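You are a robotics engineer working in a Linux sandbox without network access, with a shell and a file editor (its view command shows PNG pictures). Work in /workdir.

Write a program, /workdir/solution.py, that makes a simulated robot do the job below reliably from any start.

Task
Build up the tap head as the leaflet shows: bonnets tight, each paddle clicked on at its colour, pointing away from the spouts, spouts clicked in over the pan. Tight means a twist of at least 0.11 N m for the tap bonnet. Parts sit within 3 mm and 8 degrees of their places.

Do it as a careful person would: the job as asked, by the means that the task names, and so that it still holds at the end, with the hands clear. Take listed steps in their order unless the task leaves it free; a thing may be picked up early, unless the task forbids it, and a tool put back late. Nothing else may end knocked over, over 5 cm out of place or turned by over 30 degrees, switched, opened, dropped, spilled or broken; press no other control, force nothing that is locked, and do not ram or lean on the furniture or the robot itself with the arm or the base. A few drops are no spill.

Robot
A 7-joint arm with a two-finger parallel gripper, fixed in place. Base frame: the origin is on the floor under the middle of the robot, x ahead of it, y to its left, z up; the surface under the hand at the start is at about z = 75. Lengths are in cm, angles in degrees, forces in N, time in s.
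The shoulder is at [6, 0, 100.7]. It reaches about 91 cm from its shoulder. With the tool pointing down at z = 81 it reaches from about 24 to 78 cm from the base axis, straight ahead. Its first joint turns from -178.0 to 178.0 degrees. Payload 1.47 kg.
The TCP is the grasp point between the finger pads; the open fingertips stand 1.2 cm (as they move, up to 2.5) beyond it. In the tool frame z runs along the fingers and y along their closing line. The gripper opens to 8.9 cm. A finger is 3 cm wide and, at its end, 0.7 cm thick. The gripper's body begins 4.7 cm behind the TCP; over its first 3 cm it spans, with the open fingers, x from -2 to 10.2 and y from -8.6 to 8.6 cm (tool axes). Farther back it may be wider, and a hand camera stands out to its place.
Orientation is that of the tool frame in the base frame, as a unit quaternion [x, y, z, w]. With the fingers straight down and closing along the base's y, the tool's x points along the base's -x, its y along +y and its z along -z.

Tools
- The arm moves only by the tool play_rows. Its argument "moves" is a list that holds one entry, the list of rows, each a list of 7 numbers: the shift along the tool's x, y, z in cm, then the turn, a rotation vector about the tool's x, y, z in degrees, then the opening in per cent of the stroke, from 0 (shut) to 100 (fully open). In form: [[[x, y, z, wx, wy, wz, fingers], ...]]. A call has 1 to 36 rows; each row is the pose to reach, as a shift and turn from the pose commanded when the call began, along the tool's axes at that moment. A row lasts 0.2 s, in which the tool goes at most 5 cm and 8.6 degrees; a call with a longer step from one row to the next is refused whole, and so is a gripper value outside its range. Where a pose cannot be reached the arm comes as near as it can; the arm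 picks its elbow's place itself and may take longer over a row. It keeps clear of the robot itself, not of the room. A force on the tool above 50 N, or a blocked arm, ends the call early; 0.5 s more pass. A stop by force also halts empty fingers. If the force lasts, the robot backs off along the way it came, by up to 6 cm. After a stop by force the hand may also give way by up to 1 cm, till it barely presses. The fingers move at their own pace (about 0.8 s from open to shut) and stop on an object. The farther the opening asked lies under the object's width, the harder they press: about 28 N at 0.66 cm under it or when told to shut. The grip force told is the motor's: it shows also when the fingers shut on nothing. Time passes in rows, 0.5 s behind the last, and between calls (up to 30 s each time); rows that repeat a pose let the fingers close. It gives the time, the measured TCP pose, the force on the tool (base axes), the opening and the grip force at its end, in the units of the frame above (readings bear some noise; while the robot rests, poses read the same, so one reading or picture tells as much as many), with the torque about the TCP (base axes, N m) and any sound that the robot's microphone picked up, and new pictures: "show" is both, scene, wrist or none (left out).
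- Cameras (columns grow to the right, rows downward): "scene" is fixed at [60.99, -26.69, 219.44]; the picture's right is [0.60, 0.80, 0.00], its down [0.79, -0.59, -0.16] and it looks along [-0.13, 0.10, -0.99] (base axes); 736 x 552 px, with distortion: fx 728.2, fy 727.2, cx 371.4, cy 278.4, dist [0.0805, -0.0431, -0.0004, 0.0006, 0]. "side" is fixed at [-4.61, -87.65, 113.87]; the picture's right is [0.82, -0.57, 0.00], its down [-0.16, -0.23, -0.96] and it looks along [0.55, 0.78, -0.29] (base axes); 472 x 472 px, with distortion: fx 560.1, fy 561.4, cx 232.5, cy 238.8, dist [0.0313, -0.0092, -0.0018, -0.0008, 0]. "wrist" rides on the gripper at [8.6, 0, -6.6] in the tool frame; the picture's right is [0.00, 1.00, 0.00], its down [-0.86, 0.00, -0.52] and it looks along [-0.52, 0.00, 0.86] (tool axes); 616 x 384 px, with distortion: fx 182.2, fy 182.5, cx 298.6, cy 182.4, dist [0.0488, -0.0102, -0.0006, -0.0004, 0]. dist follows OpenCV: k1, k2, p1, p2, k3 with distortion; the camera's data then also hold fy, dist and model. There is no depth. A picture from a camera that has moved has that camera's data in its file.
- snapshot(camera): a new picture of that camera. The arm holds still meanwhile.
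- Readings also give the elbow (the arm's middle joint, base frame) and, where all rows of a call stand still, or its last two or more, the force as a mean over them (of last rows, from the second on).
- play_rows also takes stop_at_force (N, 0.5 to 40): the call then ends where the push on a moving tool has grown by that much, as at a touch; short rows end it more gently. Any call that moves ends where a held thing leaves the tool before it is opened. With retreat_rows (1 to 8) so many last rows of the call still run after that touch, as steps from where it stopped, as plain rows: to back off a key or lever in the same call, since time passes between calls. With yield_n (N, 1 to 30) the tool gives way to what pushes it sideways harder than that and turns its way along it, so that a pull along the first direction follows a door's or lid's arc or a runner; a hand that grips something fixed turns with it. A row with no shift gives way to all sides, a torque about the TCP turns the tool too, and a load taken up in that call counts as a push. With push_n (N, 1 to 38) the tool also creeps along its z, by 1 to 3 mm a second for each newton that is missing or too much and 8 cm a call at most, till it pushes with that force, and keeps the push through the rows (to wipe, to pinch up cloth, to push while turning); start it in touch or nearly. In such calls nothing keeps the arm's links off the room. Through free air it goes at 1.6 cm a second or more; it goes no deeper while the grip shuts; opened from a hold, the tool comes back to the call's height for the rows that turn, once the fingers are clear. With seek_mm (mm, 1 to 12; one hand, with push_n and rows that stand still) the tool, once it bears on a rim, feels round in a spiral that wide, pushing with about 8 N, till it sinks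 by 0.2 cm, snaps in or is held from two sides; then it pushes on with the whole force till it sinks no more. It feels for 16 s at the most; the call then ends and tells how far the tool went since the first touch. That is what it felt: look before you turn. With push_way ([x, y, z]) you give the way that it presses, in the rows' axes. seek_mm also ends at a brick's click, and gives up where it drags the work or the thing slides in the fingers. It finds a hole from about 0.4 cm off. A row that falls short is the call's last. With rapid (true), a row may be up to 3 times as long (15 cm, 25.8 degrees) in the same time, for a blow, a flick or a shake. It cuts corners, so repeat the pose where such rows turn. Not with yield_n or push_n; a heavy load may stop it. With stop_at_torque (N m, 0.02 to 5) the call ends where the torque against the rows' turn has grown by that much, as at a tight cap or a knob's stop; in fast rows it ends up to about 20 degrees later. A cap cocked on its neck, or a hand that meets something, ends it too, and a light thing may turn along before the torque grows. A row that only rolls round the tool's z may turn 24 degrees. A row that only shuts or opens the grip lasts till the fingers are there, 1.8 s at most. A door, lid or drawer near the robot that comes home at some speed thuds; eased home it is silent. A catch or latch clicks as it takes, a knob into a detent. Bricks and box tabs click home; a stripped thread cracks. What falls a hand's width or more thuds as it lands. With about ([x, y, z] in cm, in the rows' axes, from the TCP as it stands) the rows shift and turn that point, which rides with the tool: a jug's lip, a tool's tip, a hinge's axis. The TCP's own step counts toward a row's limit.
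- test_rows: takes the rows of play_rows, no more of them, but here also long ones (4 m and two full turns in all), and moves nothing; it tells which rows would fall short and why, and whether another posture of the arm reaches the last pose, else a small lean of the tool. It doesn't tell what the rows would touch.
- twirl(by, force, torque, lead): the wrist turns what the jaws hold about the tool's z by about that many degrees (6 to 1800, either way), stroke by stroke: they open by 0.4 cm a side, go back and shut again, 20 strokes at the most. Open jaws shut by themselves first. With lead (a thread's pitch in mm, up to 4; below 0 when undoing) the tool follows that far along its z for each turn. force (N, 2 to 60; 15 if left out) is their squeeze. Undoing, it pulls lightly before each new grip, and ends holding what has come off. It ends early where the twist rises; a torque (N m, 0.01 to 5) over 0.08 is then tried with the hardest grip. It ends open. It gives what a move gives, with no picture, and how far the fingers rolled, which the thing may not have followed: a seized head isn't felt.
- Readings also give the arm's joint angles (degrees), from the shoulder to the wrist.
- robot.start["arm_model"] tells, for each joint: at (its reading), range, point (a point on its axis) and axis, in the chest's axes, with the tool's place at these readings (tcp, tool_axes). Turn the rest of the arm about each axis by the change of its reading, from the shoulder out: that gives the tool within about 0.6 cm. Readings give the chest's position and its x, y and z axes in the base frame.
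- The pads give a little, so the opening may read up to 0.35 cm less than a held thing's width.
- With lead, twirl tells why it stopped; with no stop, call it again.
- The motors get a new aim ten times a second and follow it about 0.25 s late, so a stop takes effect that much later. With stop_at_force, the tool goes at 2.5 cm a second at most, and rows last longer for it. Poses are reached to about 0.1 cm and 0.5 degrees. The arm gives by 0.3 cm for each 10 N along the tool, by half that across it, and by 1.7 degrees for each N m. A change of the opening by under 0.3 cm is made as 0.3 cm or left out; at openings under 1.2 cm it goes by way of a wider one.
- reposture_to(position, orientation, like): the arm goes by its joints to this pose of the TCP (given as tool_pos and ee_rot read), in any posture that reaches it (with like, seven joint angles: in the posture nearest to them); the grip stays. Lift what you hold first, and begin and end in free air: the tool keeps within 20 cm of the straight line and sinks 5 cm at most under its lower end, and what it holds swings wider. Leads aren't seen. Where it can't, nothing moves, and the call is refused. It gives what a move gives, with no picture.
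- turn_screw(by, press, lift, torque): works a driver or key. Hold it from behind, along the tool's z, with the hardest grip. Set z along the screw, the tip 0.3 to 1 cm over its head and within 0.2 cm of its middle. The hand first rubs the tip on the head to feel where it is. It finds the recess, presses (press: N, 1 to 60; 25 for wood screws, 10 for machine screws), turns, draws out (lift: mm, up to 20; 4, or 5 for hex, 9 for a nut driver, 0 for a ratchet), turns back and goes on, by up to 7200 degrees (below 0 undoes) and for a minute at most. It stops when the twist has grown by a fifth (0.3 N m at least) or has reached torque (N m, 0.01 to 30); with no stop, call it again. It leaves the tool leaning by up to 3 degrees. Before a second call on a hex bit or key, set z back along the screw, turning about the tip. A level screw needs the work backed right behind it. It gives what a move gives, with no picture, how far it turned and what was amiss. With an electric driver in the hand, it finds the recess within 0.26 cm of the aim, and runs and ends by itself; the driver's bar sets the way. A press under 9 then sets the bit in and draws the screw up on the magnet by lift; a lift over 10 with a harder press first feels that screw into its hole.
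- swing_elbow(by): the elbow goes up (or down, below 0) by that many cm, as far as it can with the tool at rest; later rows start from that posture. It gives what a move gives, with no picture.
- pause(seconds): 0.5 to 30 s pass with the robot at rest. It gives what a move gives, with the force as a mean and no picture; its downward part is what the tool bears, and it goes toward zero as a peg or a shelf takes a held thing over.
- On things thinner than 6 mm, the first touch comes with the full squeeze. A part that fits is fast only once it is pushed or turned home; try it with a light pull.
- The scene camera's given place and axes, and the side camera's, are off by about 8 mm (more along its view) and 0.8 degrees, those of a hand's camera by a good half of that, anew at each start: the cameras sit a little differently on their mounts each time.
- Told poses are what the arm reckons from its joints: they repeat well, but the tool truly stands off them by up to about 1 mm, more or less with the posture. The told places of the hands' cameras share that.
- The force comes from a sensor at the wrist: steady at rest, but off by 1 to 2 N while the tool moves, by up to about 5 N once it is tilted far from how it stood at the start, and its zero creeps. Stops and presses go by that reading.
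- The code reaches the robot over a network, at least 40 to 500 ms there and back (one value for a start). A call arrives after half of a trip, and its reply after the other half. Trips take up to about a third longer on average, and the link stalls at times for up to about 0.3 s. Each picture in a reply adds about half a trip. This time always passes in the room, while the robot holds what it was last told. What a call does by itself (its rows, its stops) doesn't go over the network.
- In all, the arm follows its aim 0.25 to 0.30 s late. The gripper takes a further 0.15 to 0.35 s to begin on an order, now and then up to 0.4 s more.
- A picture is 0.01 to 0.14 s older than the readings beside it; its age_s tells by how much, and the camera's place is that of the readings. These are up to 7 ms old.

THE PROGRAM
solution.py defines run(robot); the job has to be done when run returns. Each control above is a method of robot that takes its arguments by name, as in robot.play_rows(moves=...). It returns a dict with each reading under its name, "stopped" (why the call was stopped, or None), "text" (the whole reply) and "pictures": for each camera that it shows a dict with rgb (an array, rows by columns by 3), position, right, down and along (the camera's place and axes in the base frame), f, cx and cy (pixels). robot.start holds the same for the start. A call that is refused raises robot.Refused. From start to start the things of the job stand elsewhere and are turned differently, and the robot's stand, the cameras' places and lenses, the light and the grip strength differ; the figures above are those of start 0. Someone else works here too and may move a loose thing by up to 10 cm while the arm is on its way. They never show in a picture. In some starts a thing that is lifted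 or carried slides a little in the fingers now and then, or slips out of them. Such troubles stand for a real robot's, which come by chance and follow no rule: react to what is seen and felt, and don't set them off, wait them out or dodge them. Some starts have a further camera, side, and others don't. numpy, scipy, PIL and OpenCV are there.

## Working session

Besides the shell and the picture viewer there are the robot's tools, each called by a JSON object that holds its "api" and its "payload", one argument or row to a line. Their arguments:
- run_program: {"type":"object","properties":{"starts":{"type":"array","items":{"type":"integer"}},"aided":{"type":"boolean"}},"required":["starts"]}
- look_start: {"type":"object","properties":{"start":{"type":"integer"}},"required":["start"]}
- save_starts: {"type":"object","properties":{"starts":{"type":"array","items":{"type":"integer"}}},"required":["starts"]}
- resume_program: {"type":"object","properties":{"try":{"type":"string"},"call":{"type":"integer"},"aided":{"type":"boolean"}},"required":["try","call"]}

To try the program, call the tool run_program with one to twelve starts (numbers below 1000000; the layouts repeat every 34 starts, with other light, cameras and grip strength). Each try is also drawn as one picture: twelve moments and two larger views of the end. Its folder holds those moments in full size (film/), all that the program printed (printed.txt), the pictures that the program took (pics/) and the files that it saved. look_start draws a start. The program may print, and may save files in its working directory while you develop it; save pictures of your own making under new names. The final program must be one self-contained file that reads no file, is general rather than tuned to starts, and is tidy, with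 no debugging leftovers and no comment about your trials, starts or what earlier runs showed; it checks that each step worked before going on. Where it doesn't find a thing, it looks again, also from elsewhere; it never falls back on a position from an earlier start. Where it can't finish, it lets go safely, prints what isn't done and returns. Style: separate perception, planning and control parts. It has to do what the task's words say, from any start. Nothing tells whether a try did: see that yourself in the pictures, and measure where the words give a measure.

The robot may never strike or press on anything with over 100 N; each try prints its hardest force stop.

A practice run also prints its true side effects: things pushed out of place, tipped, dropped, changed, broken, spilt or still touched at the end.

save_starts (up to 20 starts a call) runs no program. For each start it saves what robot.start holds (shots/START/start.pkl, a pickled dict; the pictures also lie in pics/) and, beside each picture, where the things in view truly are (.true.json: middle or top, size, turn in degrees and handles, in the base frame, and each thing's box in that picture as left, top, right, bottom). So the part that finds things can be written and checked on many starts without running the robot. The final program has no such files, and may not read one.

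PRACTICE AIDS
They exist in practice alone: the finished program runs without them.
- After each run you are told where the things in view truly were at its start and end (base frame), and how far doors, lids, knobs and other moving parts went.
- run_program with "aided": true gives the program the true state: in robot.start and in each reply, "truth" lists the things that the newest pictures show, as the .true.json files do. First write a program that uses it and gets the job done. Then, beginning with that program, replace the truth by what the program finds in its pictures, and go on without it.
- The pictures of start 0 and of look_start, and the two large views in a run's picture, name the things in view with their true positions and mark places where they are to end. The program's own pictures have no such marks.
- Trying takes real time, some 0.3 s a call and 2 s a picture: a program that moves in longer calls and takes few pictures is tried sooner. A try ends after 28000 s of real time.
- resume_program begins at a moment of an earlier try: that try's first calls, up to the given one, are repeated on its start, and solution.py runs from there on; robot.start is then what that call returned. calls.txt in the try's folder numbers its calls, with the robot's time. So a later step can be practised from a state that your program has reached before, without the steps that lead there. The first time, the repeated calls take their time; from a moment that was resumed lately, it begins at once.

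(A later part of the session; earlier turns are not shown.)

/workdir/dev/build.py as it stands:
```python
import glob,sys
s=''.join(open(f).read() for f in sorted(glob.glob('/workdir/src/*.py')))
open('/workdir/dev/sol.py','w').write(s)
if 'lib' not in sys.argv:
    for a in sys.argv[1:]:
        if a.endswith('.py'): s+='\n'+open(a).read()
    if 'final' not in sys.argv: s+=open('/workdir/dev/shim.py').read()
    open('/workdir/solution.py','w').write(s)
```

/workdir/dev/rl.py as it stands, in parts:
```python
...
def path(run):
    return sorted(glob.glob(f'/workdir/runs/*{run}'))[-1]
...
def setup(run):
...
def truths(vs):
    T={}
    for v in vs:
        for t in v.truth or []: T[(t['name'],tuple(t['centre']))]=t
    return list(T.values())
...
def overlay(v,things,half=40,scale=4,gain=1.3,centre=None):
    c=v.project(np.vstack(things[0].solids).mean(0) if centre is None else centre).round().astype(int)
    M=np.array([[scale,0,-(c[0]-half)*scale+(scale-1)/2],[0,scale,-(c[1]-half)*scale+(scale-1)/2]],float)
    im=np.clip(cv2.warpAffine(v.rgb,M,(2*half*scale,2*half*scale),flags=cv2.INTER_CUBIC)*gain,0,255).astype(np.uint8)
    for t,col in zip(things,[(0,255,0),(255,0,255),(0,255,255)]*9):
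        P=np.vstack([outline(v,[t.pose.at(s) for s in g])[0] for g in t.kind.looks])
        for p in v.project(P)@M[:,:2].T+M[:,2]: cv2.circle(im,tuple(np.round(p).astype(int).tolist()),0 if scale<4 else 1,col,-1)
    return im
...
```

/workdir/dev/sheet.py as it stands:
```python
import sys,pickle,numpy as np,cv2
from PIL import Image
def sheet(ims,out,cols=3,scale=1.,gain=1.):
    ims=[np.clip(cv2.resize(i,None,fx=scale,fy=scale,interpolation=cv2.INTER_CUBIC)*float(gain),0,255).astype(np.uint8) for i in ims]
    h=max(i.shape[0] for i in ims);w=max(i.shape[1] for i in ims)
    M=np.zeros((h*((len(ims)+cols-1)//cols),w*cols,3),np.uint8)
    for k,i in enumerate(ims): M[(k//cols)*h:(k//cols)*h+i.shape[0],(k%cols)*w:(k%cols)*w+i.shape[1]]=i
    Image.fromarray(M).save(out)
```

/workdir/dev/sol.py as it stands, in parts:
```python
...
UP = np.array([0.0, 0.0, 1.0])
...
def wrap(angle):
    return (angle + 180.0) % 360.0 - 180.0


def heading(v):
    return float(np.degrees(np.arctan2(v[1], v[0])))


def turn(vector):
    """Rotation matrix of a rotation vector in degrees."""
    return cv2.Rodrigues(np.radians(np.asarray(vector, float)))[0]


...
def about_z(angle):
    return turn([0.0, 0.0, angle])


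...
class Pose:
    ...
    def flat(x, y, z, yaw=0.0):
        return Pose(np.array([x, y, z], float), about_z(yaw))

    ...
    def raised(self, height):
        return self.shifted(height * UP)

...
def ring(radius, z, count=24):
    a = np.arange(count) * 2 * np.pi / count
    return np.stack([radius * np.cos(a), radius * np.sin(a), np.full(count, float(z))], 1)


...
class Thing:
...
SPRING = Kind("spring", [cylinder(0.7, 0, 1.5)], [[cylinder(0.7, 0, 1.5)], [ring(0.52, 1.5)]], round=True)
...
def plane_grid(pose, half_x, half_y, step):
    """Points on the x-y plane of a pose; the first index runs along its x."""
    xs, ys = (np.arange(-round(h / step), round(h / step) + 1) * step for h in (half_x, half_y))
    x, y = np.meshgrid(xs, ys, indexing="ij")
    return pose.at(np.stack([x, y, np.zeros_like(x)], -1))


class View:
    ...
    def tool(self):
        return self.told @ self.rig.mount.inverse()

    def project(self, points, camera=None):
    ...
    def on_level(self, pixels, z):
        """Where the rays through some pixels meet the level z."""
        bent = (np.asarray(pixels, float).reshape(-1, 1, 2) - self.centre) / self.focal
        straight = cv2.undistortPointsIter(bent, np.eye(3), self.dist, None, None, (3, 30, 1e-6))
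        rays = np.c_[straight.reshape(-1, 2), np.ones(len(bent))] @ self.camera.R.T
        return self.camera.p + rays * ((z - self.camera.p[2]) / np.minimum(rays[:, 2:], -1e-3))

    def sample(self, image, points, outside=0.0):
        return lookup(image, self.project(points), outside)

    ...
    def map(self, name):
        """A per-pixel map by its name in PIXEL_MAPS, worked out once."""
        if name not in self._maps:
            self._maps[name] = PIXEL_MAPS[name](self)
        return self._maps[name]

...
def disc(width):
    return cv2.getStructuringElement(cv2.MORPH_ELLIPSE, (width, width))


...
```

{"api": "run_program", "payload": {
  "starts": [78,79,80,82,83,87,89,92,93,96],
  "aided": true
}}

```text
start 78: the program crashed; ended at 88 s after 56 calls; force stops 0; side effects: none; picture: runs/017_start78/film.png
truly, at the start (base frame, cm): drip pan middle [33.1, 31.8, 76.0], turned -91.0 degrees; drip grille middle [29.3, -2.0, 76.6], turned -92.0 degrees; tap plunger middle [63.2, 18.4, 77.3], turned 60.0 degrees; tap spring middle [43.8, 21.4, 76.3], turned 94.0 degrees; tap plunger middle [55.5, 48.4, 77.3], turned -69.0 degrees; tap spring middle [62.5, 5.5, 75.7], turned 8.0 degrees; tap plunger middle [65.2, 32.4, 77.3], turned -118.0 degrees; tap spring middle [71.1, 31.3, 75.7], turned 159.0 degrees; tap bonnet middle [31.1, 47.6, 75.9], turned 22.0 degrees; red tap paddle middle [33.1, -22.7, 76.0], turned -106.0 degrees; spout middle [44.6, -12.3, 79.3], turned -23.0 degrees; tap bonnet middle [44.9, 46.5, 75.9], turned -134.0 degrees; yellow tap paddle middle [40.6, -24.3, 76.0], turned -180.0 degrees; spout middle [50.1, -14.7, 79.3], turned -23.0 degrees; tap bonnet middle [64.1, 44.8, 75.9], turned -117.0 degrees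; blue tap paddle middle [58.5, -29.3, 76.0], turned 101.0 degrees
truly, at the end (base frame, cm): drip pan middle [33.1, 31.8, 76.0], turned -91.0 degrees; drip grille middle [29.3, -2.0, 76.6], turned -92.0 degrees; tap plunger middle [63.2, 18.4, 77.3], turned 60.0 degrees; tap spring middle [43.8, 21.4, 76.3], turned 94.0 degrees; tap plunger middle [55.5, 48.4, 77.3], turned -69.0 degrees; tap spring middle [62.5, 5.5, 75.7], turned 8.0 degrees; tap plunger middle [65.2, 32.4, 77.3], turned -118.0 degrees; tap spring middle [71.1, 31.3, 75.7], turned 159.0 degrees; tap bonnet middle [31.1, 47.6, 75.9], turned 22.0 degrees; red tap paddle middle [33.1, -22.7, 76.0], turned -106.0 degrees; spout middle [44.6, -12.3, 79.3], turned -23.0 degrees; tap bonnet middle [44.9, 46.5, 75.9], turned -134.0 degrees; yellow tap paddle middle [40.6, -24.3, 76.0], turned -180.0 degrees; spout middle [50.1, -14.7, 79.3], turned -23.0 degrees; tap bonnet middle [64.1, 44.8, 75.9], turned -117.0 degrees; blue tap paddle middle [58.5, -29.3, 76.0], turned 101.0 degrees
real 49 cpu 8 | [52] cand 71.125 31.479 75.0 0.507

Traceback (most recent call last):
  File "solution.py", line 1780, in run
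    _run(rec)
    ~~~~^^^^^
  File "solution.py", line 1750, in run
    job.arm.grip = g; job.arm.fly(Pose(p, tool_axes(yaw)), 100); robot.snapshot(camera="side")
                      ~~~~~~~~~~~^^^^^^^^^^^^^^^^^^^^^^^^^^^^^^
  File "solution.py", line 1355, in fly
    self.follow(cornered(line(self.aim, start), self.kinematics.sweep([start, above], self.wrist), line(above, goal)))
    ~~~~~~~~~~~^^^^^^^^^^^^^^^^^^^^^^^^^^^^^^^^^^^^^^^^^^^^^^^^^^^^^^^^^^^^^^^^^^^^^^^^^^^^^^^^^^^^^^^^^^^^^^^^^^^^^^^
  File "solution.py", line 1347, in follow
    raise Trouble("the arm fell short of a pose")
<run_path>.Trouble: the arm fell short of a pose

start 79: the program ran to its end; ended at 108 s after 64 calls; force stops 0; side effects: none; picture: runs/017_start79/film.png
truly, at the start (base frame, cm): drip pan middle [34.8, 23.7, 76.0], turned 81.0 degrees; drip grille middle [30.9, -4.2, 76.6], turned 87.0 degrees; tap plunger middle [59.8, 49.7, 77.3], turned -154.0 degrees; tap spring middle [43.1, 54.8, 75.7], turned -84.0 degrees; tap plunger middle [31.1, 42.6, 77.3], turned -43.0 degrees; tap spring middle [39.9, 27.3, 75.7], turned 129.0 degrees; tap plunger middle [46.8, 33.5, 77.3], turned -67.0 degrees; tap spring middle [47.1, 40.6, 76.7], turned -145.0 degrees; tap bonnet middle [39.1, 41.5, 75.9], turned 36.0 degrees; red tap paddle middle [46.2, -18.1, 76.0], turned -142.0 degrees; spout middle [41.9, -5.0, 79.3], turned -17.0 degrees; tap bonnet middle [38.8, 58.0, 75.9], turned -111.0 degrees; yellow tap paddle middle [58.5, -20.0, 76.0], turned 111.0 degrees; spout middle [47.6, -6.8, 79.3], turned -18.0 degrees; tap bonnet middle [51.0, 53.7, 75.9], turned -165.0 degrees; blue tap paddle middle [73.5, -8.8, 76.0], turned 71.0 degrees
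truly, at the end (base frame, cm): drip pan middle [34.8, 23.7, 76.0], turned 81.0 degrees; drip grille middle [30.9, -4.2, 76.6], turned 87.0 degrees; tap plunger middle [59.8, 49.7, 77.3], turned -154.0 degrees; tap spring middle [43.1, 54.8, 75.7], turned -84.0 degrees; tap plunger middle [31.1, 42.6, 77.3], turned -43.0 degrees; tap spring middle [39.9, 27.3, 75.7], turned 129.0 degrees; tap plunger middle [46.8, 33.5, 77.3], turned -67.0 degrees; tap spring middle [47.1, 40.6, 76.7], turned -145.0 degrees; tap bonnet middle [39.1, 41.5, 75.9], turned 36.0 degrees; red tap paddle middle [46.2, -18.1, 76.0], turned -142.0 degrees; spout middle [41.9, -5.0, 79.3], turned -17.0 degrees; tap bonnet middle [38.8, 58.0, 75.9], turned -111.0 degrees; yellow tap paddle middle [58.5, -20.0, 76.0], turned 111.0 degrees; spout middle [47.6, -6.8, 79.3], turned -18.0 degrees; tap bonnet middle [51.0, 53.7, 75.9], turned -165.0 degrees; blue tap paddle middle [73.5, -8.8, 76.0], turned 71.0 degrees
real 62 cpu 9 | [64] done

start 80: the program ran to its end; ended at 94 s after 66 calls; force stops 0; side effects: none; picture: runs/017_start80/film.png
truly, at the start (base frame, cm): drip pan middle [30.8, 17.8, 76.0], turned -93.0 degrees; drip grille middle [32.5, -9.8, 76.6], turned -87.0 degrees; tap plunger middle [64.4, 41.4, 77.3], turned -39.0 degrees; tap spring middle [50.7, 27.8, 76.7], turned 48.0 degrees; tap plunger middle [60.9, 7.9, 77.3], turned -52.0 degrees; tap spring middle [38.9, -0.6, 75.7], turned 68.0 degrees; tap plunger middle [44.2, 37.9, 77.3], turned 49.0 degrees; tap spring middle [37.9, 14.7, 75.7], turned 55.0 degrees; tap bonnet middle [38.1, 46.3, 75.9], turned -71.0 degrees; red tap paddle middle [31.6, -28.3, 76.0], turned -23.0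 degrees; spout middle [43.1, -24.3, 79.3], turned 9.0 degrees; tap bonnet middle [50.9, 39.5, 75.9], turned 143.0 degrees; yellow tap paddle middle [47.3, -32.1, 76.0], turned -1.0 degrees; spout middle [49.0, -23.4, 79.3], turned 9.0 degrees; tap bonnet middle [71.7, 27.0, 75.9], turned -45.0 degrees; blue tap paddle middle [64.1, -30.0, 76.0], turned 15.0 degrees
truly, at the end (base frame, cm): drip pan middle [30.8, 17.8, 76.0], turned -93.0 degrees; drip grille middle [32.5, -9.8, 76.6], turned -87.0 degrees; tap plunger middle [64.4, 41.4, 77.3], turned -39.0 degrees; tap spring middle [50.7, 27.8, 76.7], turned 48.0 degrees; tap plunger middle [60.9, 7.9, 77.3], turned -52.0 degrees; tap spring middle [38.9, -0.6, 75.7], turned 68.0 degrees; tap plunger middle [44.2, 37.9, 77.3], turned 49.0 degrees; tap spring middle [37.9, 14.7, 75.7], turned 55.0 degrees; tap bonnet middle [38.1, 46.3, 75.9], turned -71.0 degrees; red tap paddle middle [31.6, -28.3, 76.0], turned -23.0 degrees; spout middle [43.1, -24.3, 79.3], turned 9.0 degrees; tap bonnet middle [50.9, 39.5, 75.9], turned 143.0 degrees; yellow tap paddle middle [47.3, -32.1, 76.0], turned -1.0 degrees; spout middle [49.0, -23.4, 79.3], turned 9.0 degrees; tap bonnet middle [71.7, 27.0, 75.9], turned -45.0 degrees; blue tap paddle middle [64.1, -30.0, 76.0], turned 15.0 degrees
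real 52 cpu 8 | [66] done

start 82: the program ran to its end; ended at 138 s after 75 calls; force stops 0; side effects: none; picture: runs/017_start82/film.png
truly, at the start (base frame, cm): drip pan middle [28.1, 20.1, 76.0], turned -95.0 degrees; drip grille middle [26.6, -14.6, 76.6], turned -91.0 degrees; tap plunger middle [35.2, -8.6, 77.3], turned 30.0 degrees; tap spring middle [57.9, 6.1, 75.7], turned -55.0 degrees; tap plunger middle [45.9, 26.8, 77.3], turned 137.0 degrees; tap spring middle [62.1, 32.1, 75.7], turned -119.0 degrees; tap plunger middle [47.8, 22.7, 77.3], turned 104.0 degrees; tap spring middle [43.7, -3.2, 76.9], turned -31.0 degrees; tap bonnet middle [36.6, 29.4, 75.9], turned 84.0 degrees; red tap paddle middle [28.0, -33.6, 76.0], turned -6.0 degrees; spout middle [35.4, -26.3, 79.3], turned 0.0 degrees; tap bonnet middle [38.5, 35.7, 75.9], turned 110.0 degrees; yellow tap paddle middle [35.2, -35.5, 76.0], turned 161.0 degrees; spout middle [41.4, -26.3, 79.3], turned 0.0 degrees; tap bonnet middle [63.2, 13.9, 75.9], turned 92.0 degrees; blue tap paddle middle [51.2, -38.3, 76.0], turned 110.0 degrees
truly, at the end (base frame, cm): drip pan middle [28.1, 20.1, 76.0], turned -95.0 degrees; drip grille middle [26.6, -14.6, 76.6], turned -91.0 degrees; tap plunger middle [35.2, -8.6, 77.3], turned 30.0 degrees; tap spring middle [57.9, 6.1, 75.7], turned -55.0 degrees; tap plunger middle [45.9, 26.8, 77.3], turned 137.0 degrees; tap spring middle [62.1, 32.1, 75.7], turned -119.0 degrees; tap plunger middle [47.8, 22.7, 77.3], turned 104.0 degrees; tap spring middle [43.7, -3.2, 76.9], turned -31.0 degrees; tap bonnet middle [36.6, 29.4, 75.9], turned 84.0 degrees; red tap paddle middle [28.0, -33.6, 76.0], turned -6.0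 degrees; spout middle [35.4, -26.3, 79.3], turned 0.0 degrees; tap bonnet middle [38.5, 35.7, 75.9], turned 110.0 degrees; yellow tap paddle middle [35.2, -35.5, 76.0], turned 161.0 degrees; spout middle [41.4, -26.3, 79.3], turned 0.0 degrees; tap bonnet middle [63.2, 13.9, 75.9], turned 92.0 degrees; blue tap paddle middle [51.2, -38.3, 76.0], turned 110.0 degrees
real 68 cpu 10 | [75] done

start 83: the program ran to its end; ended at 83 s after 58 calls; force stops 0; side effects: none; picture: runs/017_start83/film.png
truly, at the start (base frame, cm): drip pan middle [31.4, 20.1, 76.0], turned -86.0 degrees; drip grille middle [34.5, -12.2, 76.6], turned -70.0 degrees; tap plunger middle [58.0, 29.3, 77.3], turned 176.0 degrees; tap spring middle [44.8, 17.4, 75.7], turned 145.0 degrees; tap plunger middle [61.9, 4.3, 77.3], turned 20.0 degrees; tap spring middle [42.1, 4.7, 76.9], turned -138.0 degrees; tap plunger middle [61.5, 28.6, 77.3], turned -23.0 degrees; tap spring middle [46.3, 34.6, 75.7], turned 123.0 degrees; tap bonnet middle [40.4, 36.4, 75.9], turned 53.0 degrees; red tap paddle middle [38.8, -34.2, 76.0], turned 24.0 degrees; spout middle [48.5, -24.9, 79.3], turned 14.0 degrees; tap bonnet middle [43.4, 41.8, 75.9], turned -6.0 degrees; yellow tap paddle middle [46.7, -33.6, 76.0], turned 98.0 degrees; spout middle [54.4, -23.4, 79.3], turned 14.0 degrees; tap bonnet middle [68.1, 37.7, 75.9], turned 129.0 degrees; blue tap paddle middle [64.6, -33.4, 76.0], turned 71.0 degrees
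truly, at the end (base frame, cm): drip pan middle [31.4, 20.1, 76.0], turned -86.0 degrees; drip grille middle [34.5, -12.2, 76.6], turned -70.0 degrees; tap plunger middle [58.0, 29.3, 77.3], turned 176.0 degrees; tap spring middle [44.8, 17.4, 75.7], turned 145.0 degrees; tap plunger middle [61.9, 4.3, 77.3], turned 20.0 degrees; tap spring middle [42.1, 4.7, 76.9], turned -138.0 degrees; tap plunger middle [61.5, 28.6, 77.3], turned -23.0 degrees; tap spring middle [46.3, 34.6, 75.7], turned 123.0 degrees; tap bonnet middle [40.4, 36.4, 75.9], turned 53.0 degrees; red tap paddle middle [38.8, -34.2, 76.0], turned 24.0 degrees; spout middle [48.5, -24.9, 79.3], turned 14.0 degrees; tap bonnet middle [43.4, 41.8, 75.9], turned -6.0 degrees; yellow tap paddle middle [46.7, -33.6, 76.0], turned 98.0 degrees; spout middle [54.4, -23.4, 79.3], turned 14.0 degrees; tap bonnet middle [68.1, 37.7, 75.9], turned 129.0 degrees; blue tap paddle middle [64.6, -33.4, 76.0], turned 71.0 degrees
real 46 cpu 7 | [58] done

start 87: the program ran to its end; ended at 93 s after 64 calls; force stops 0; side effects: none; picture: runs/017_start87/film.png
truly, at the start (base frame, cm): drip pan middle [39.9, -9.7, 76.0], turned -141.0 degrees; drip grille middle [14.3, -30.1, 76.6], turned -119.0 degrees; tap plunger middle [57.1, -28.8, 77.3], turned 30.0 degrees; tap spring middle [40.0, -25.7, 76.3], turned 54.0 degrees; tap plunger middle [31.1, -6.3, 77.3], turned -101.0 degrees; tap spring middle [63.8, -15.7, 75.7], turned 13.0 degrees; tap plunger middle [58.6, -25.1, 77.3], turned 115.0 degrees; tap spring middle [48.6, -16.5, 75.7], turned 88.0 degrees; tap bonnet middle [52.6, 2.3, 75.9], turned -140.0 degrees; red tap paddle middle [-0.3, -43.9, 76.0], turned -37.0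 degrees; spout middle [17.9, -41.3, 79.3], turned -39.0 degrees; tap bonnet middle [66.6, -21.3, 75.9], turned -137.0 degrees; yellow tap paddle middle [20.1, -60.2, 76.0], turned -47.0 degrees; spout middle [22.6, -45.1, 79.3], turned -39.0 degrees; tap bonnet middle [75.6, -15.3, 75.9], turned 87.0 degrees; blue tap paddle middle [28.4, -66.3, 76.0], turned 177.0 degrees
truly, at the end (base frame, cm): drip pan middle [39.9, -9.7, 76.0], turned -141.0 degrees; drip grille middle [14.3, -30.1, 76.6], turned -119.0 degrees; tap plunger middle [57.1, -28.8, 77.3], turned 30.0 degrees; tap spring middle [40.0, -25.7, 76.3], turned 54.0 degrees; tap plunger middle [31.1, -6.3, 77.3], turned -101.0 degrees; tap spring middle [63.8, -15.7, 75.7], turned 13.0 degrees; tap plunger middle [58.6, -25.1, 77.3], turned 115.0 degrees; tap spring middle [48.6, -16.5, 75.7], turned 88.0 degrees; tap bonnet middle [52.6, 2.3, 75.9], turned -140.0 degrees; red tap paddle middle [-0.3, -43.9, 76.0], turned -37.0 degrees; spout middle [17.9, -41.3, 79.3], turned -39.0 degrees; tap bonnet middle [66.6, -21.3, 75.9], turned -137.0 degrees; yellow tap paddle middle [20.1, -60.2, 76.0], turned -47.0 degrees; spout middle [22.6, -45.1, 79.3], turned -39.0 degrees; tap bonnet middle [75.6, -15.3, 75.9], turned 87.0 degrees; blue tap paddle middle [28.4, -66.3, 76.0], turned 177.0 degrees
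real 54 cpu 8 | [64] done

start 89: the program ran to its end; ended at 92 s after 66 calls; force stops 0; side effects: none; picture: runs/017_start89/film.png
truly, at the start (base frame, cm): drip pan middle [30.7, 28.4, 76.0], turned -85.0 degrees; drip grille middle [30.3, -0.1, 76.6], turned -87.0 degrees; tap plunger middle [59.7, 21.6, 77.3], turned 151.0 degrees; tap spring middle [46.5, 10.1, 76.3], turned -88.0 degrees; tap plunger middle [38.5, 48.3, 77.3], turned 17.0 degrees; tap spring middle [43.9, 13.1, 76.3], turned 83.0 degrees; tap plunger middle [72.8, 41.7, 77.3], turned -118.0 degrees; tap spring middle [38.6, 22.6, 75.7], turned 51.0 degrees; tap bonnet middle [38.3, 39.5, 75.9], turned -68.0 degrees; red tap paddle middle [36.1, -25.9, 76.0], turned -174.0 degrees; spout middle [41.1, -10.5, 79.3], turned -20.0 degrees; tap bonnet middle [44.6, 43.1, 75.9], turned 177.0 degrees; yellow tap paddle middle [41.8, -33.7, 76.0], turned -168.0 degrees; spout middle [46.8, -12.6, 79.3], turned -20.0 degrees; tap bonnet middle [58.5, 42.6, 75.9], turned 24.0 degrees; blue tap paddle middle [52.0, -25.9, 76.0], turned 132.0 degrees
truly, at the end (base frame, cm): drip pan middle [30.7, 28.4, 76.0], turned -85.0 degrees; drip grille middle [30.3, -0.1, 76.6], turned -87.0 degrees; tap plunger middle [59.7, 21.6, 77.3], turned 151.0 degrees; tap spring middle [46.5, 10.1, 76.3], turned -88.0 degrees; tap plunger middle [38.5, 48.3, 77.3], turned 17.0 degrees; tap spring middle [43.9, 13.1, 76.3], turned 83.0 degrees; tap plunger middle [72.8, 41.7, 77.3], turned -118.0 degrees; tap spring middle [38.6, 22.6, 75.7], turned 51.0 degrees; tap bonnet middle [38.3, 39.5, 75.9], turned -68.0 degrees; red tap paddle middle [36.1, -25.9, 76.0], turned -174.0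 degrees; spout middle [41.1, -10.5, 79.3], turned -20.0 degrees; tap bonnet middle [44.6, 43.1, 75.9], turned 177.0 degrees; yellow tap paddle middle [41.8, -33.7, 76.0], turned -168.0 degrees; spout middle [46.8, -12.6, 79.3], turned -20.0 degrees; tap bonnet middle [58.5, 42.6, 75.9], turned 24.0 degrees; blue tap paddle middle [52.0, -25.9, 76.0], turned 132.0 degrees
real 57 cpu 9 | [66] done

start 92: the program ran to its end; ended at 95 s after 63 calls; force stops 0; side effects: none; picture: runs/017_start92/film.png
truly, at the start (base frame, cm): drip pan middle [14.7, 42.4, 76.0], turned -48.0 degrees; drip grille middle [37.4, 15.7, 76.6], turned 122.0 degrees; tap plunger middle [38.9, 59.0, 77.3], turned 2.0 degrees; tap spring middle [35.2, 57.4, 75.7], turned -44.0 degrees; tap plunger middle [9.0, 71.8, 77.3], turned 9.0 degrees; tap spring middle [29.2, 32.4, 75.7], turned -141.0 degrees; tap plunger middle [22.4, 61.0, 77.3], turned -172.0 degrees; tap spring middle [37.6, 27.3, 75.7], turned -46.0 degrees; tap bonnet middle [2.6, 62.9, 75.9], turned -164.0 degrees; red tap paddle middle [57.1, 3.9, 76.0], turned -39.0 degrees; spout middle [48.5, 18.6, 79.3], turned 26.0 degrees; tap bonnet middle [14.6, 58.7, 75.9], turned 140.0 degrees; yellow tap paddle middle [54.6, 11.1, 76.0], turned 125.0 degrees; spout middle [53.9, 21.2, 79.3], turned 26.0 degrees; tap bonnet middle [27.0, 67.6, 75.9], turned -178.0 degrees; blue tap paddle middle [74.4, 28.2, 76.0], turned -76.0 degrees
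truly, at the end (base frame, cm): drip pan middle [14.7, 42.4, 76.0], turned -48.0 degrees; drip grille middle [37.4, 15.7, 76.6], turned 122.0 degrees; tap plunger middle [38.9, 59.0, 77.3], turned 2.0 degrees; tap spring middle [35.2, 57.4, 75.7], turned -44.0 degrees; tap plunger middle [9.0, 71.8, 77.3], turned 9.0 degrees; tap spring middle [29.2, 32.4, 75.7], turned -141.0 degrees; tap plunger middle [22.4, 61.0, 77.3], turned -172.0 degrees; tap spring middle [37.6, 27.3, 75.7], turned -46.0 degrees; tap bonnet middle [2.6, 62.9, 75.9], turned -164.0 degrees; red tap paddle middle [57.1, 3.9, 76.0], turned -39.0 degrees; spout middle [48.5, 18.6, 79.3], turned 26.0 degrees; tap bonnet middle [14.6, 58.7, 75.9], turned 140.0 degrees; yellow tap paddle middle [54.6, 11.1, 76.0], turned 125.0 degrees; spout middle [53.9, 21.2, 79.3], turned 26.0 degrees; tap bonnet middle [27.0, 67.6, 75.9], turned -178.0 degrees; blue tap paddle middle [74.4, 28.2, 76.0], turned -76.0 degrees
real 56 cpu 9 | [63] done

start 93: the program crashed; ended at 98 s after 63 calls; force stops 0; side effects: none; picture: runs/017_start93/film.png
truly, at the start (base frame, cm): drip pan middle [15.9, 37.7, 76.0], turned -42.0 degrees; drip grille middle [39.0, 16.8, 76.6], turned -52.0 degrees; tap plunger middle [18.3, 61.6, 77.3], turned 45.0 degrees; tap spring middle [34.8, 62.4, 76.7], turned 73.0 degrees; tap plunger middle [41.9, 53.2, 77.3], turned 131.0 degrees; tap spring middle [39.9, 60.0, 75.7], turned 21.0 degrees; tap plunger middle [13.1, 50.2, 77.3], turned 101.0 degrees; tap spring middle [22.9, 49.8, 75.7], turned -20.0 degrees; tap bonnet middle [10.4, 56.4, 75.9], turned -115.0 degrees; red tap paddle middle [54.9, -4.2, 76.0], turned 8.0 degrees; spout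 middle [54.9, 21.0, 79.3], turned 63.0 degrees; tap bonnet middle [22.0, 68.6, 75.9], turned 62.0 degrees; yellow tap paddle middle [54.3, 8.1, 76.0], turned 34.0 degrees; spout middle [57.6, 26.4, 79.3], turned 63.0 degrees; tap bonnet middle [35.6, 77.1, 75.9], turned -150.0 degrees; blue tap paddle middle [62.2, 4.3, 76.0], turned -81.0 degrees
truly, at the end (base frame, cm): drip pan middle [15.9, 37.7, 76.0], turned -42.0 degrees; drip grille middle [39.0, 16.8, 76.6], turned -52.0 degrees; tap plunger middle [18.3, 61.6, 77.3], turned 45.0 degrees; tap spring middle [34.8, 62.4, 76.7], turned 73.0 degrees; tap plunger middle [41.9, 53.2, 77.3], turned 131.0 degrees; tap spring middle [39.9, 60.0, 75.7], turned 21.0 degrees; tap plunger middle [13.1, 50.2, 77.3], turned 101.0 degrees; tap spring middle [22.9, 49.8, 75.7], turned -20.0 degrees; tap bonnet middle [10.4, 56.4, 75.9], turned -115.0 degrees; red tap paddle middle [54.9, -4.2, 76.0], turned 8.0 degrees; spout middle [54.9, 21.0, 79.3], turned 63.0 degrees; tap bonnet middle [22.0, 68.6, 75.9], turned 62.0 degrees; yellow tap paddle middle [54.3, 8.1, 76.0], turned 34.0 degrees; spout middle [57.6, 26.4, 79.3], turned 63.0 degrees; tap bonnet middle [35.6, 77.1, 75.9], turned -150.0 degrees; blue tap paddle middle [62.2, 4.3, 76.0], turned -81.0 degrees
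real 53 cpu 8 | [60] cand 39.744 59.943 75.0 0.627

Traceback (most recent call last):
  File "solution.py", line 1780, in run
    _run(rec)
    ~~~~^^^^^
  File "solution.py", line 1750, in run
    job.arm.grip = g; job.arm.fly(Pose(p, tool_axes(yaw)), 100); robot.snapshot(camera="side")
                      ~~~~~~~~~~~^^^^^^^^^^^^^^^^^^^^^^^^^^^^^^
  File "solution.py", line 1355, in fly
    self.follow(cornered(line(self.aim, start), self.kinematics.sweep([start, above], self.wrist), line(above, goal)))
    ~~~~~~~~~~~^^^^^^^^^^^^^^^^^^^^^^^^^^^^^^^^^^^^^^^^^^^^^^^^^^^^^^^^^^^^^^^^^^^^^^^^^^^^^^^^^^^^^^^^^^^^^^^^^^^^^^^
  File "solution.py", line 1347, in follow
    raise Trouble("the arm fell short of a pose")
<run_path>.Trouble: the arm fell short of a pose

start 96: the program ran to its end; ended at 112 s after 71 calls; force stops 0; side effects: none; picture: runs/017_start96/film.png
truly, at the start (base frame, cm): drip pan middle [39.4, 29.1, 76.0], turned -85.0 degrees; drip grille middle [37.3, 0.3, 76.6], turned -105.0 degrees; tap plunger middle [64.9, 56.2, 77.3], turned 137.0 degrees; tap spring middle [53.5, 30.5, 75.7], turned 1.0 degrees; tap plunger middle [67.6, 40.9, 77.3], turned -154.0 degrees; tap spring middle [54.0, 50.0, 75.7], turned -172.0 degrees; tap plunger middle [66.7, 14.5, 77.3], turned 145.0 degrees; tap spring middle [69.2, 24.8, 75.7], turned 89.0 degrees; tap bonnet middle [45.2, 47.4, 75.9], turned 68.0 degrees; red tap paddle middle [40.9, -18.7, 76.0], turned -72.0 degrees; spout middle [51.5, -11.5, 79.3], turned -18.0 degrees; tap bonnet middle [62.2, 43.2, 75.9], turned 107.0 degrees; yellow tap paddle middle [51.6, -28.1, 76.0], turned -68.0 degrees; spout middle [57.3, -13.3, 79.3], turned -18.0 degrees; tap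 bonnet middle [57.9, 60.3, 75.9], turned 49.0 degrees; blue tap paddle middle [70.2, -21.5, 76.0], turned -94.0 degrees
truly, at the end (base frame, cm): drip pan middle [39.4, 29.1, 76.0], turned -85.0 degrees; drip grille middle [37.3, 0.3, 76.6], turned -105.0 degrees; tap plunger middle [64.9, 56.2, 77.3], turned 137.0 degrees; tap spring middle [53.5, 30.5, 75.7], turned 1.0 degrees; tap plunger middle [67.6, 40.9, 77.3], turned -154.0 degrees; tap spring middle [54.0, 50.0, 75.7], turned -172.0 degrees; tap plunger middle [66.7, 14.5, 77.3], turned 145.0 degrees; tap spring middle [69.2, 24.8, 75.7], turned 89.0 degrees; tap bonnet middle [45.2, 47.4, 75.9], turned 68.0 degrees; red tap paddle middle [40.9, -18.7, 76.0], turned -72.0 degrees; spout middle [51.5, -11.5, 79.3], turned -18.0 degrees; tap bonnet middle [62.2, 43.2, 75.9], turned 107.0 degrees; yellow tap paddle middle [51.6, -28.1, 76.0], turned -68.0 degrees; spout middle [57.3, -13.3, 79.3], turned -18.0 degrees; tap bonnet middle [57.9, 60.3, 75.9], turned 49.0 degrees; blue tap paddle middle [70.2, -21.5, 76.0], turned -94.0 degrees
real 63 cpu 9 | [71] done
```

```bash
cd /workdir; cat > dev/spdata.py <<'E'
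from rl import *
RUNS=[f'017_start{k}' for k in (78,79,80,82,83,87,89,92,93,96)]
def cases():
    for run in RUNS:
        log,vs,rig,head=setup(run); byi={v.i:v for v in vs}
        T=[t for t in truths(vs) if t['name']=='tap spring']
        for l in open(path(run)+'/out.txt'):
            if 'cand' in l:
                w=l.split(); i=int(w[0][1:-1]); p=np.array(w[2:5],float)
                later=[v for v in vs if v.i>i][:1]
                if later and later[0].opening>8: later=[]
                t=min(T,key=lambda t:np.linalg.norm(t['centre'][:2]-p[:2]))
                yield run,head,p,float(w[5]),[byi[i]]+later,(t if np.linalg.norm(t['centre'][:2]-p[:2])<1.2 else None)
E
cat > /tmp/b.py <<'E'
from spdata import *
ims=[]
for run,head,p,s,V,t in cases():
    tag='F' if t is None else 'L' if t['tilt']>45 else 'U'
    if tag=='U' and p[2]<75.1 and len(ims)>12: continue
    for v in V[:1]:
        im=overlay(v,[],18,4,190/np.percentile(v.rgb,97),p+[0,0,.7]); cv2.putText(im,f"{run[9:]} {tag} {s:.2f}",(2,12),0,.45,(0,255,0)); ims.append(im)
sheet(ims,'v/sp.png',8); print(len(ims))
E
dev/py /tmp/b.py; grep -h TROUBLE runs/017*/out.txt
```

```text
41
```

View /workdir/v/sp.png

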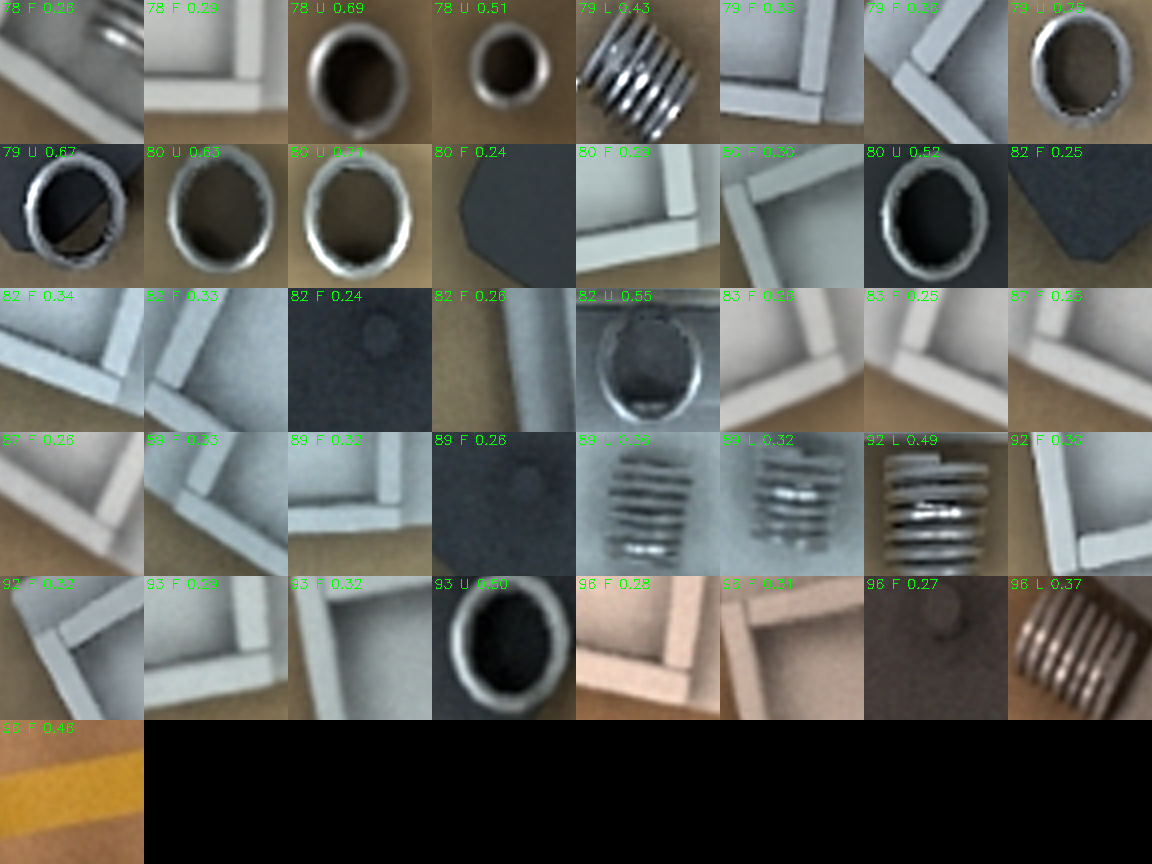

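```bash
cd /workdir; cat > src/27_spring.py <<'E'
# =============================================================================
# Perception: springs, seen closely from above
# =============================================================================

COIL_STEP = 0.05                                 # cell size of the flattened picture
COIL_PITCH = 0.25
HELIX_ANGLE = 3.6


def ring_scores(light):
    """How much each cell looks like the middle of a bright coil round a darker hole."""
    smooth = cv2.GaussianBlur(light, (0, 0), 0.8)

    def at(direction, radius):
        shift = np.c_[np.eye(2), -direction[1::-1] * radius / COIL_STEP]
        return cv2.warpAffine(smooth, shift, smooth.shape[::-1], borderMode=cv2.BORDER_REPLICATE)

    sides = []
    for direction in ring(1.0, 0, 20):
        coil = at(direction, 0.61)
        sides.append(np.tanh((coil - at(direction, 0.40)) / 0.2) + np.tanh(np.abs(coil - at(direction, 0.82)) / 0.2))
    return np.mean(sides, 0) / 2


def stripe_scores(light):
    """How strongly the turns of a lying spring show round each cell, and the heading of its axis."""
    detail = light - cv2.GaussianBlur(light, (0, 0), 3.0)
    x, y = np.indices(light.shape) * COIL_STEP
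    headings = np.arange(0, 180, 6)
    scores = []
    for angle in np.radians(headings):
        phase = 2 * np.pi * (x * np.cos(angle) + y * np.sin(angle)) / COIL_PITCH
        waves = [cv2.GaussianBlur(detail * f(phase).astype(np.float32), (0, 0), 4.0) for f in (np.cos, np.sin)]
        scores.append(cv2.blur(np.tanh(np.hypot(*waves) / 0.06), (21, 21)))
    return np.max(scores, 0), headings[np.argmax(scores, 0)]


def springs_in(view, area, half_x, half_y, floor_at):
    """The springs, standing or lying, that a close view shows on a patch round a pose; the clearest first."""
    points = plane_grid(area.raised(1.4), half_x + 1, half_y + 1, COIL_STEP)
    light = np.log(view.sample(view.map("light"), points) + 0.15 * view.map("level"))
    shown = cv2.erode(view.sample(view.map("open"), points), disc(15), borderValue=0) > 0.99
    rings, (stripes, headings) = ring_scores(light), stripe_scores(light)
    found = []
    for scores, least in ((rings, 0.45), (stripes, 0.25)):
        peaks = (scores == cv2.dilate(scores, disc(25))) & (scores > least) & shown
        for cell in sorted(map(tuple, np.argwhere(peaks)), key=lambda cell: -scores[cell]):
            near = np.linalg.norm(points - points[cell], axis=-1) < (0.15 if scores is rings else 0.5)
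            weights = near * np.maximum(scores - 0.8 * scores[cell], 0)
            seen = np.tensordot(weights, points, 2) / weights.sum()
            floor = floor_at(seen)
            top = view.on_level(view.project(seen), floor + (1.4 if scores is rings else 1.25))[0]
            pose = Pose.flat(*top[:2], floor)
            if scores is stripes:
                axis = about_z(area.yaw + headings[cell] + HELIX_ANGLE) @ turn([0, 90, 0])
                pose = Pose(pose.p + 0.7 * UP - 0.75 * axis[:, 2], axis)
            spring = Thing(SPRING, pose, support=float(scores[cell]))
            if all(np.linalg.norm(spring.middle - other.middle) > 1.25 for other in found):
                found.append(spring)
    return found


E
python dev/build.py lib; cat > /tmp/b.py <<'E'
from spdata import *
import time
F=[];t0=time.time()
for run,head,p,s,V,t in cases():
    tag='F' if t is None else 'L' if t['tilt']>45 else 'U'
    fl=(lambda q:t['foot_top_z'][0]) if t else (lambda q:p[2])
    out=[]
    for v in V:
        pts=plane_grid(Pose.flat(*p).raised(1.4),2,2,.05); light=np.log(v.sample(v.map("light"),pts)+.15*v.map("level"))
        r=ring_scores(light)[20:-20,20:-20].max(); st=stripe_scores(light)[0][20:-20,20:-20].max()
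        f=springs_in(v,Pose.flat(*p),.8,.8,fl)
        if t is None: F.append((r,st)); 
        o=f'r{r:.2f} s{st:.2f}'
        if f and t: o+=f" {'U' if f[0].upright else 'L'} {(v.tool.R.T@(f[0].middle-t['centre']))[:2].round(2)}"+('' if f[0].upright else f" a{wrap(2*(heading(f[0].pose.R[:,2])-t['yaw']))/2:.0f}")
        out.append(o)
    if t or f: print(run[9:],tag,'%.1f'%(p[2]-75),' | '.join(out))
print(np.sort(F,0)[-4:].round(2),time.time()-t0)
E
dev/py /tmp/b.py
```

```text
78 F 1.3 r0.49 s0.74 | r0.58 s0.15
78 F 1.3 r0.46 s0.51 | r0.48 s0.11
78 U 0.0 r0.91 s0.34 U [0.04 0.  ] | r0.67 s0.18 U [-0.03  0.16]
78 U 0.0 r0.93 s0.19 U [ 0.03 -0.17] | r0.46 s0.12 U [-0.11  0.08]
79 L 0.0 r0.59 s0.96 U [-0.65 -0.27] | r0.60 s0.63 U [-0.98 -0.32]
79 F 0.6 r0.47 s0.74 | r0.53 s0.46
79 F 0.6 r0.51 s0.60 | r0.60 s0.42
79 U 0.0 r0.84 s0.45 U [ 0.02 -0.14] | r0.79 s0.48 U [ 0.54 -0.07]
79 U 1.0 r0.93 s0.54 U [ 0.03 -0.11] | r0.77 s0.54 U [ 0.5  -0.14]
80 U 0.0 r0.91 s0.37 U [-0.03  0.11] | r0.80 s0.28 U [0.03 0.13]
80 U 0.0 r0.88 s0.37 U [-0.11  0.  ] | r0.82 s0.29 U [-0.1  -0.01]
80 F 1.3 r0.49 s0.66 | r0.45 s0.28
80 F 0.7 r0.50 s0.43 | r0.57 s0.31
80 U 1.1 r0.99 s0.42 U [-0.09  0.05] | r0.88 s0.40 U [-0.13  0.06]
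82 F 1.3 r0.46 s0.64 | r0.59 s0.34
82 F 0.6 r0.51 s0.53 | r0.62 s0.31
82 U 1.3 r0.73 s0.44 U [ 0.2  -0.01] | r0.62 s0.26 U [-0.24 -0.02]
82 U 0.0 r0.94 s0.35 U [-0.09  0.1 ] | r0.82 s0.31 U [-0.08  0.14]
82 U 0.0 r0.90 s0.38 U [ 0.11 -0.01] | r0.85 s0.37 U [0.12 0.05]
83 F 1.3 r0.45 s0.41 | r0.49 s0.10
83 F 1.3 r0.49 s0.42 | r0.44 s0.10
83 U 0.0 r0.89 s0.25 U [-0.07 -0.09] | r0.59 s0.17 U [-0.11 -0.11]
83 U 0.0 r0.87 s0.20 U [-0.09 -0.05] | r0.74 s0.11 U [-0.23  0.09]
87 F 1.3 r0.51 s0.44 | r0.58 s0.10
87 F 1.3 r0.49 s0.33 | r0.45 s0.13
87 U 0.0 r0.87 s0.22 U [ 0.05 -0.07] | r0.66 s0.16 U [ 0.01 -0.18]
87 U 0.0 r0.92 s0.24 U [ 0.03 -0.02] | r0.83 s0.10 U [0.05 0.04]
89 U 0.0 r0.91 s0.25 U [ 0.02 -0.04] | r0.73 s0.20 U [ 0.49 -0.1 ]
89 F 1.3 r0.50 s0.45 | r0.50 s0.17
89 F 1.3 r0.43 s0.52 | r0.56 s0.21
89 L 0.6 r0.62 s0.84 U [ 0.39 -0.07] | r0.63 s0.26 U [ 1.16 -0.02]
89 L 0.6 r0.47 s0.82 U [-0.48 -0.13] | r0.53 s0.22 U [1.15 0.  ]
92 U 0.0 r0.92 s0.40 U [ 0.02 -0.1 ] | r0.80 s0.37 U [ 0.01 -0.03]
92 L 0.0 r0.60 s0.97 U [0.59 0.37] | r0.61 s0.78 U [ 0.72 -0.83]
92 F 1.3 r0.51 s0.55 | r0.57 s0.38
92 F 0.6 r0.49 s0.53 | r0.59 s0.43
92 U 0.0 r0.93 s0.42 U [-0.05 -0.01] | r0.79 s0.42 U [0.05 0.08]
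93 F 1.3 r0.48 s0.55 | r0.60 s0.15
93 F 0.6 r0.55 s0.35 | r0.54 s0.18
93 U 0.0 r0.87 s0.27 U [-0.09 -0.01] | r0.77 s0.13 U [0.01 0.04]
93 U 1.0 r1.00 s0.36 U [-0.03 -0.09] | r0.76 s0.22 U [ 0.58 -0.04]
93 U 0.0 r0.91 s0.26 U [-0.04 -0.19] | r0.72 s0.17 U [-0.04 -0.17]
96 F 1.2 r0.46 s0.58 | r0.50 s0.25
96 F 0.5 r0.51 s0.35 | r0.61 s0.23
96 L 0.0 r0.60 s0.92 U [0.44 0.26] | r0.50 s0.31 U [-0.1   0.56]
96 U 0.0 r0.85 s0.29 U [0.08 0.1 ] | r0.73 s0.27 U [0.11 0.15]
96 U 0.0 r0.89 s0.30 U [-0.07 -0.01] | r0.71 s0.27 U [ 0.04 -0.07]
[[0.6  0.64]
 [0.6  0.66]
 [0.61 0.74]
 [0.62 0.74]] 5.440592050552368
```

```bash
cd /workdir; python - <<'E'
p='src/27_spring.py'; s=open(p).read()
i=s.index("def ring_scores"); j=s.index("def springs_in")
s=s[:i]+'''def offset(image, shift):
    """The flattened picture as it is at some shift (cm) from each cell."""
    warp = np.c_[np.eye(2), -np.asarray(shift)[1::-1] / COIL_STEP]
    return cv2.warpAffine(image, warp, image.shape[::-1], borderMode=cv2.BORDER_REPLICATE)


def ring_scores(light):
    """How much each cell looks like the middle of a bright coil round a darker hole."""
    smooth = cv2.GaussianBlur(light, (0, 0), 0.8)
    sides = []
    for direction in ring(1.0, 0, 20):
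        hole, coil, outside = (offset(smooth, direction * radius) for radius in (0.40, 0.61, 0.82))
        sides.append(0.6 * np.tanh((coil - hole) / 0.2) + 0.4 * np.tanh(np.abs(coil - outside) / 0.2))
    return np.sort(sides, 0)[:13].mean(0)


def stripe_scores(light):
    """How strongly the turns of a lying spring show round each cell, and the heading across them."""
    detail = cv2.GaussianBlur(light, (0, 0), 0.7) - cv2.GaussianBlur(light, (0, 0), 2.0)
    x, y = np.indices(light.shape) * COIL_STEP
    scores, directions = [], ring(1.0, 0, 48)[:24]
    for along in directions:
        phase = (2 * np.pi / COIL_PITCH * (x * along[0] + y * along[1])).astype(np.float32)
        across = np.cross(UP, along)
        waves = [cv2.GaussianBlur(detail * f(phase), (0, 0), 2.2) for f in (np.cos, np.sin)]
        waves = [sum(offset(wave, across * side) for side in (-0.3, -0.1, 0.1, 0.3)) / 4 for wave in waves]
        turns = [np.hypot(*(offset(wave, along * step) for wave in waves)) for step in np.arange(-0.5, 0.6, 0.25)]
        scores.append(1 / np.mean(1 / (np.array(turns) + 1e-3), 0))
    scores = np.array(scores)
    weights = np.maximum(scores - 0.6 * scores.max(0), 0)
    doubled = np.tensordot((directions @ [1, 1j, 0]) ** 2, weights, 1)
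    return scores.max(0) / 0.04, np.angle(doubled, deg=True) / 2


'''+s[j:]
s=s.replace("((rings, 0.45), (stripes, 0.25))","((rings, 0.48), (stripes, 0.3))")
open(p,'w').write(s)
E
python dev/build.py lib; sed -i 's/    if t or f: print/    if tag=="L" or (f and not t) or (t and (p[2]>75.1 or run[-2:] in ("78","83"))): print/; s/if t is None: F.append((r,st)); /if t is None and v is V[0]: F.append((r,st))/' /tmp/b.py; dev/py /tmp/b.py
```

```text
78 U 0.0 r0.89 s0.35 U [0.04 0.01] | r0.56 s0.33 U [0.01 0.18]
78 U 0.0 r0.91 s0.33 U [ 0.04 -0.17] | r0.30 s0.30 L [-0.15 -0.1 ] a54
79 L 0.0 r0.41 s2.61 L [-0.16 -0.11] a-83 | r0.48 s0.88 L [ 0.15 -0.2 ] a-80
79 F 0.6 r0.28 s0.60 | r0.44 s0.64
79 F 0.6 r0.35 s0.35 | r0.46 s0.41
79 U 1.0 r0.91 s0.72 U [ 0.03 -0.1 ] | r0.64 s0.88 U [ 0.5  -0.14]
80 F 1.3 r0.30 s0.39 | r0.31 s0.40
80 U 1.1 r0.99 s0.47 U [-0.09  0.05] | r0.85 s0.77 U [-0.13  0.05]
82 F 1.3 r0.28 s0.38 | r0.49 s0.30
82 F 0.6 r0.33 s0.35 | r0.52 s0.33
82 U 1.3 r0.62 s0.32 U [ 0.2  -0.02] | r0.57 s0.37 U [-0.25 -0.01]
83 U 0.0 r0.88 s0.22 U [-0.07 -0.1 ] | r0.52 s0.31 U [-0.11 -0.14]
83 U 0.0 r0.85 s0.20 U [-0.1  -0.04] | r0.67 s0.28 U [-0.18  0.06]
87 F 1.3 r0.36 s0.32 | r0.50 s0.18
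89 L 0.6 r0.54 s1.42 U [ 0.41 -0.08] | r0.54 s0.42 U [ 1.18 -0.03]
89 L 0.6 r0.35 s1.30 L [ 0.01 -0.05] a-84 | r0.35 s0.39 L [0.37 0.04] a-85
92 L 0.0 r0.48 s2.82 L [ 0.06 -0.04] a-83 | r0.51 s1.23 U [ 0.74 -0.83]
92 F 1.3 r0.34 s0.46 | r0.46 s0.38
92 F 0.6 r0.35 s0.34 | r0.48 s0.32
93 U 1.0 r1.00 s0.49 U [-0.02 -0.08] | r0.67 s0.44 U [ 0.03 -0.07]
96 F 1.2 r0.32 s0.35 | r0.38 s0.32
96 F 0.5 r0.37 s0.27 | r0.51 s0.29
96 L 0.0 r0.48 s1.94 U [0.46 0.27] | r0.39 s0.39 L [-0.34  0.38] a7
[[0.35 0.46]
 [0.36 0.47]
 [0.37 0.6 ]
 [0.45 1.06]] 9.236639976501465
```

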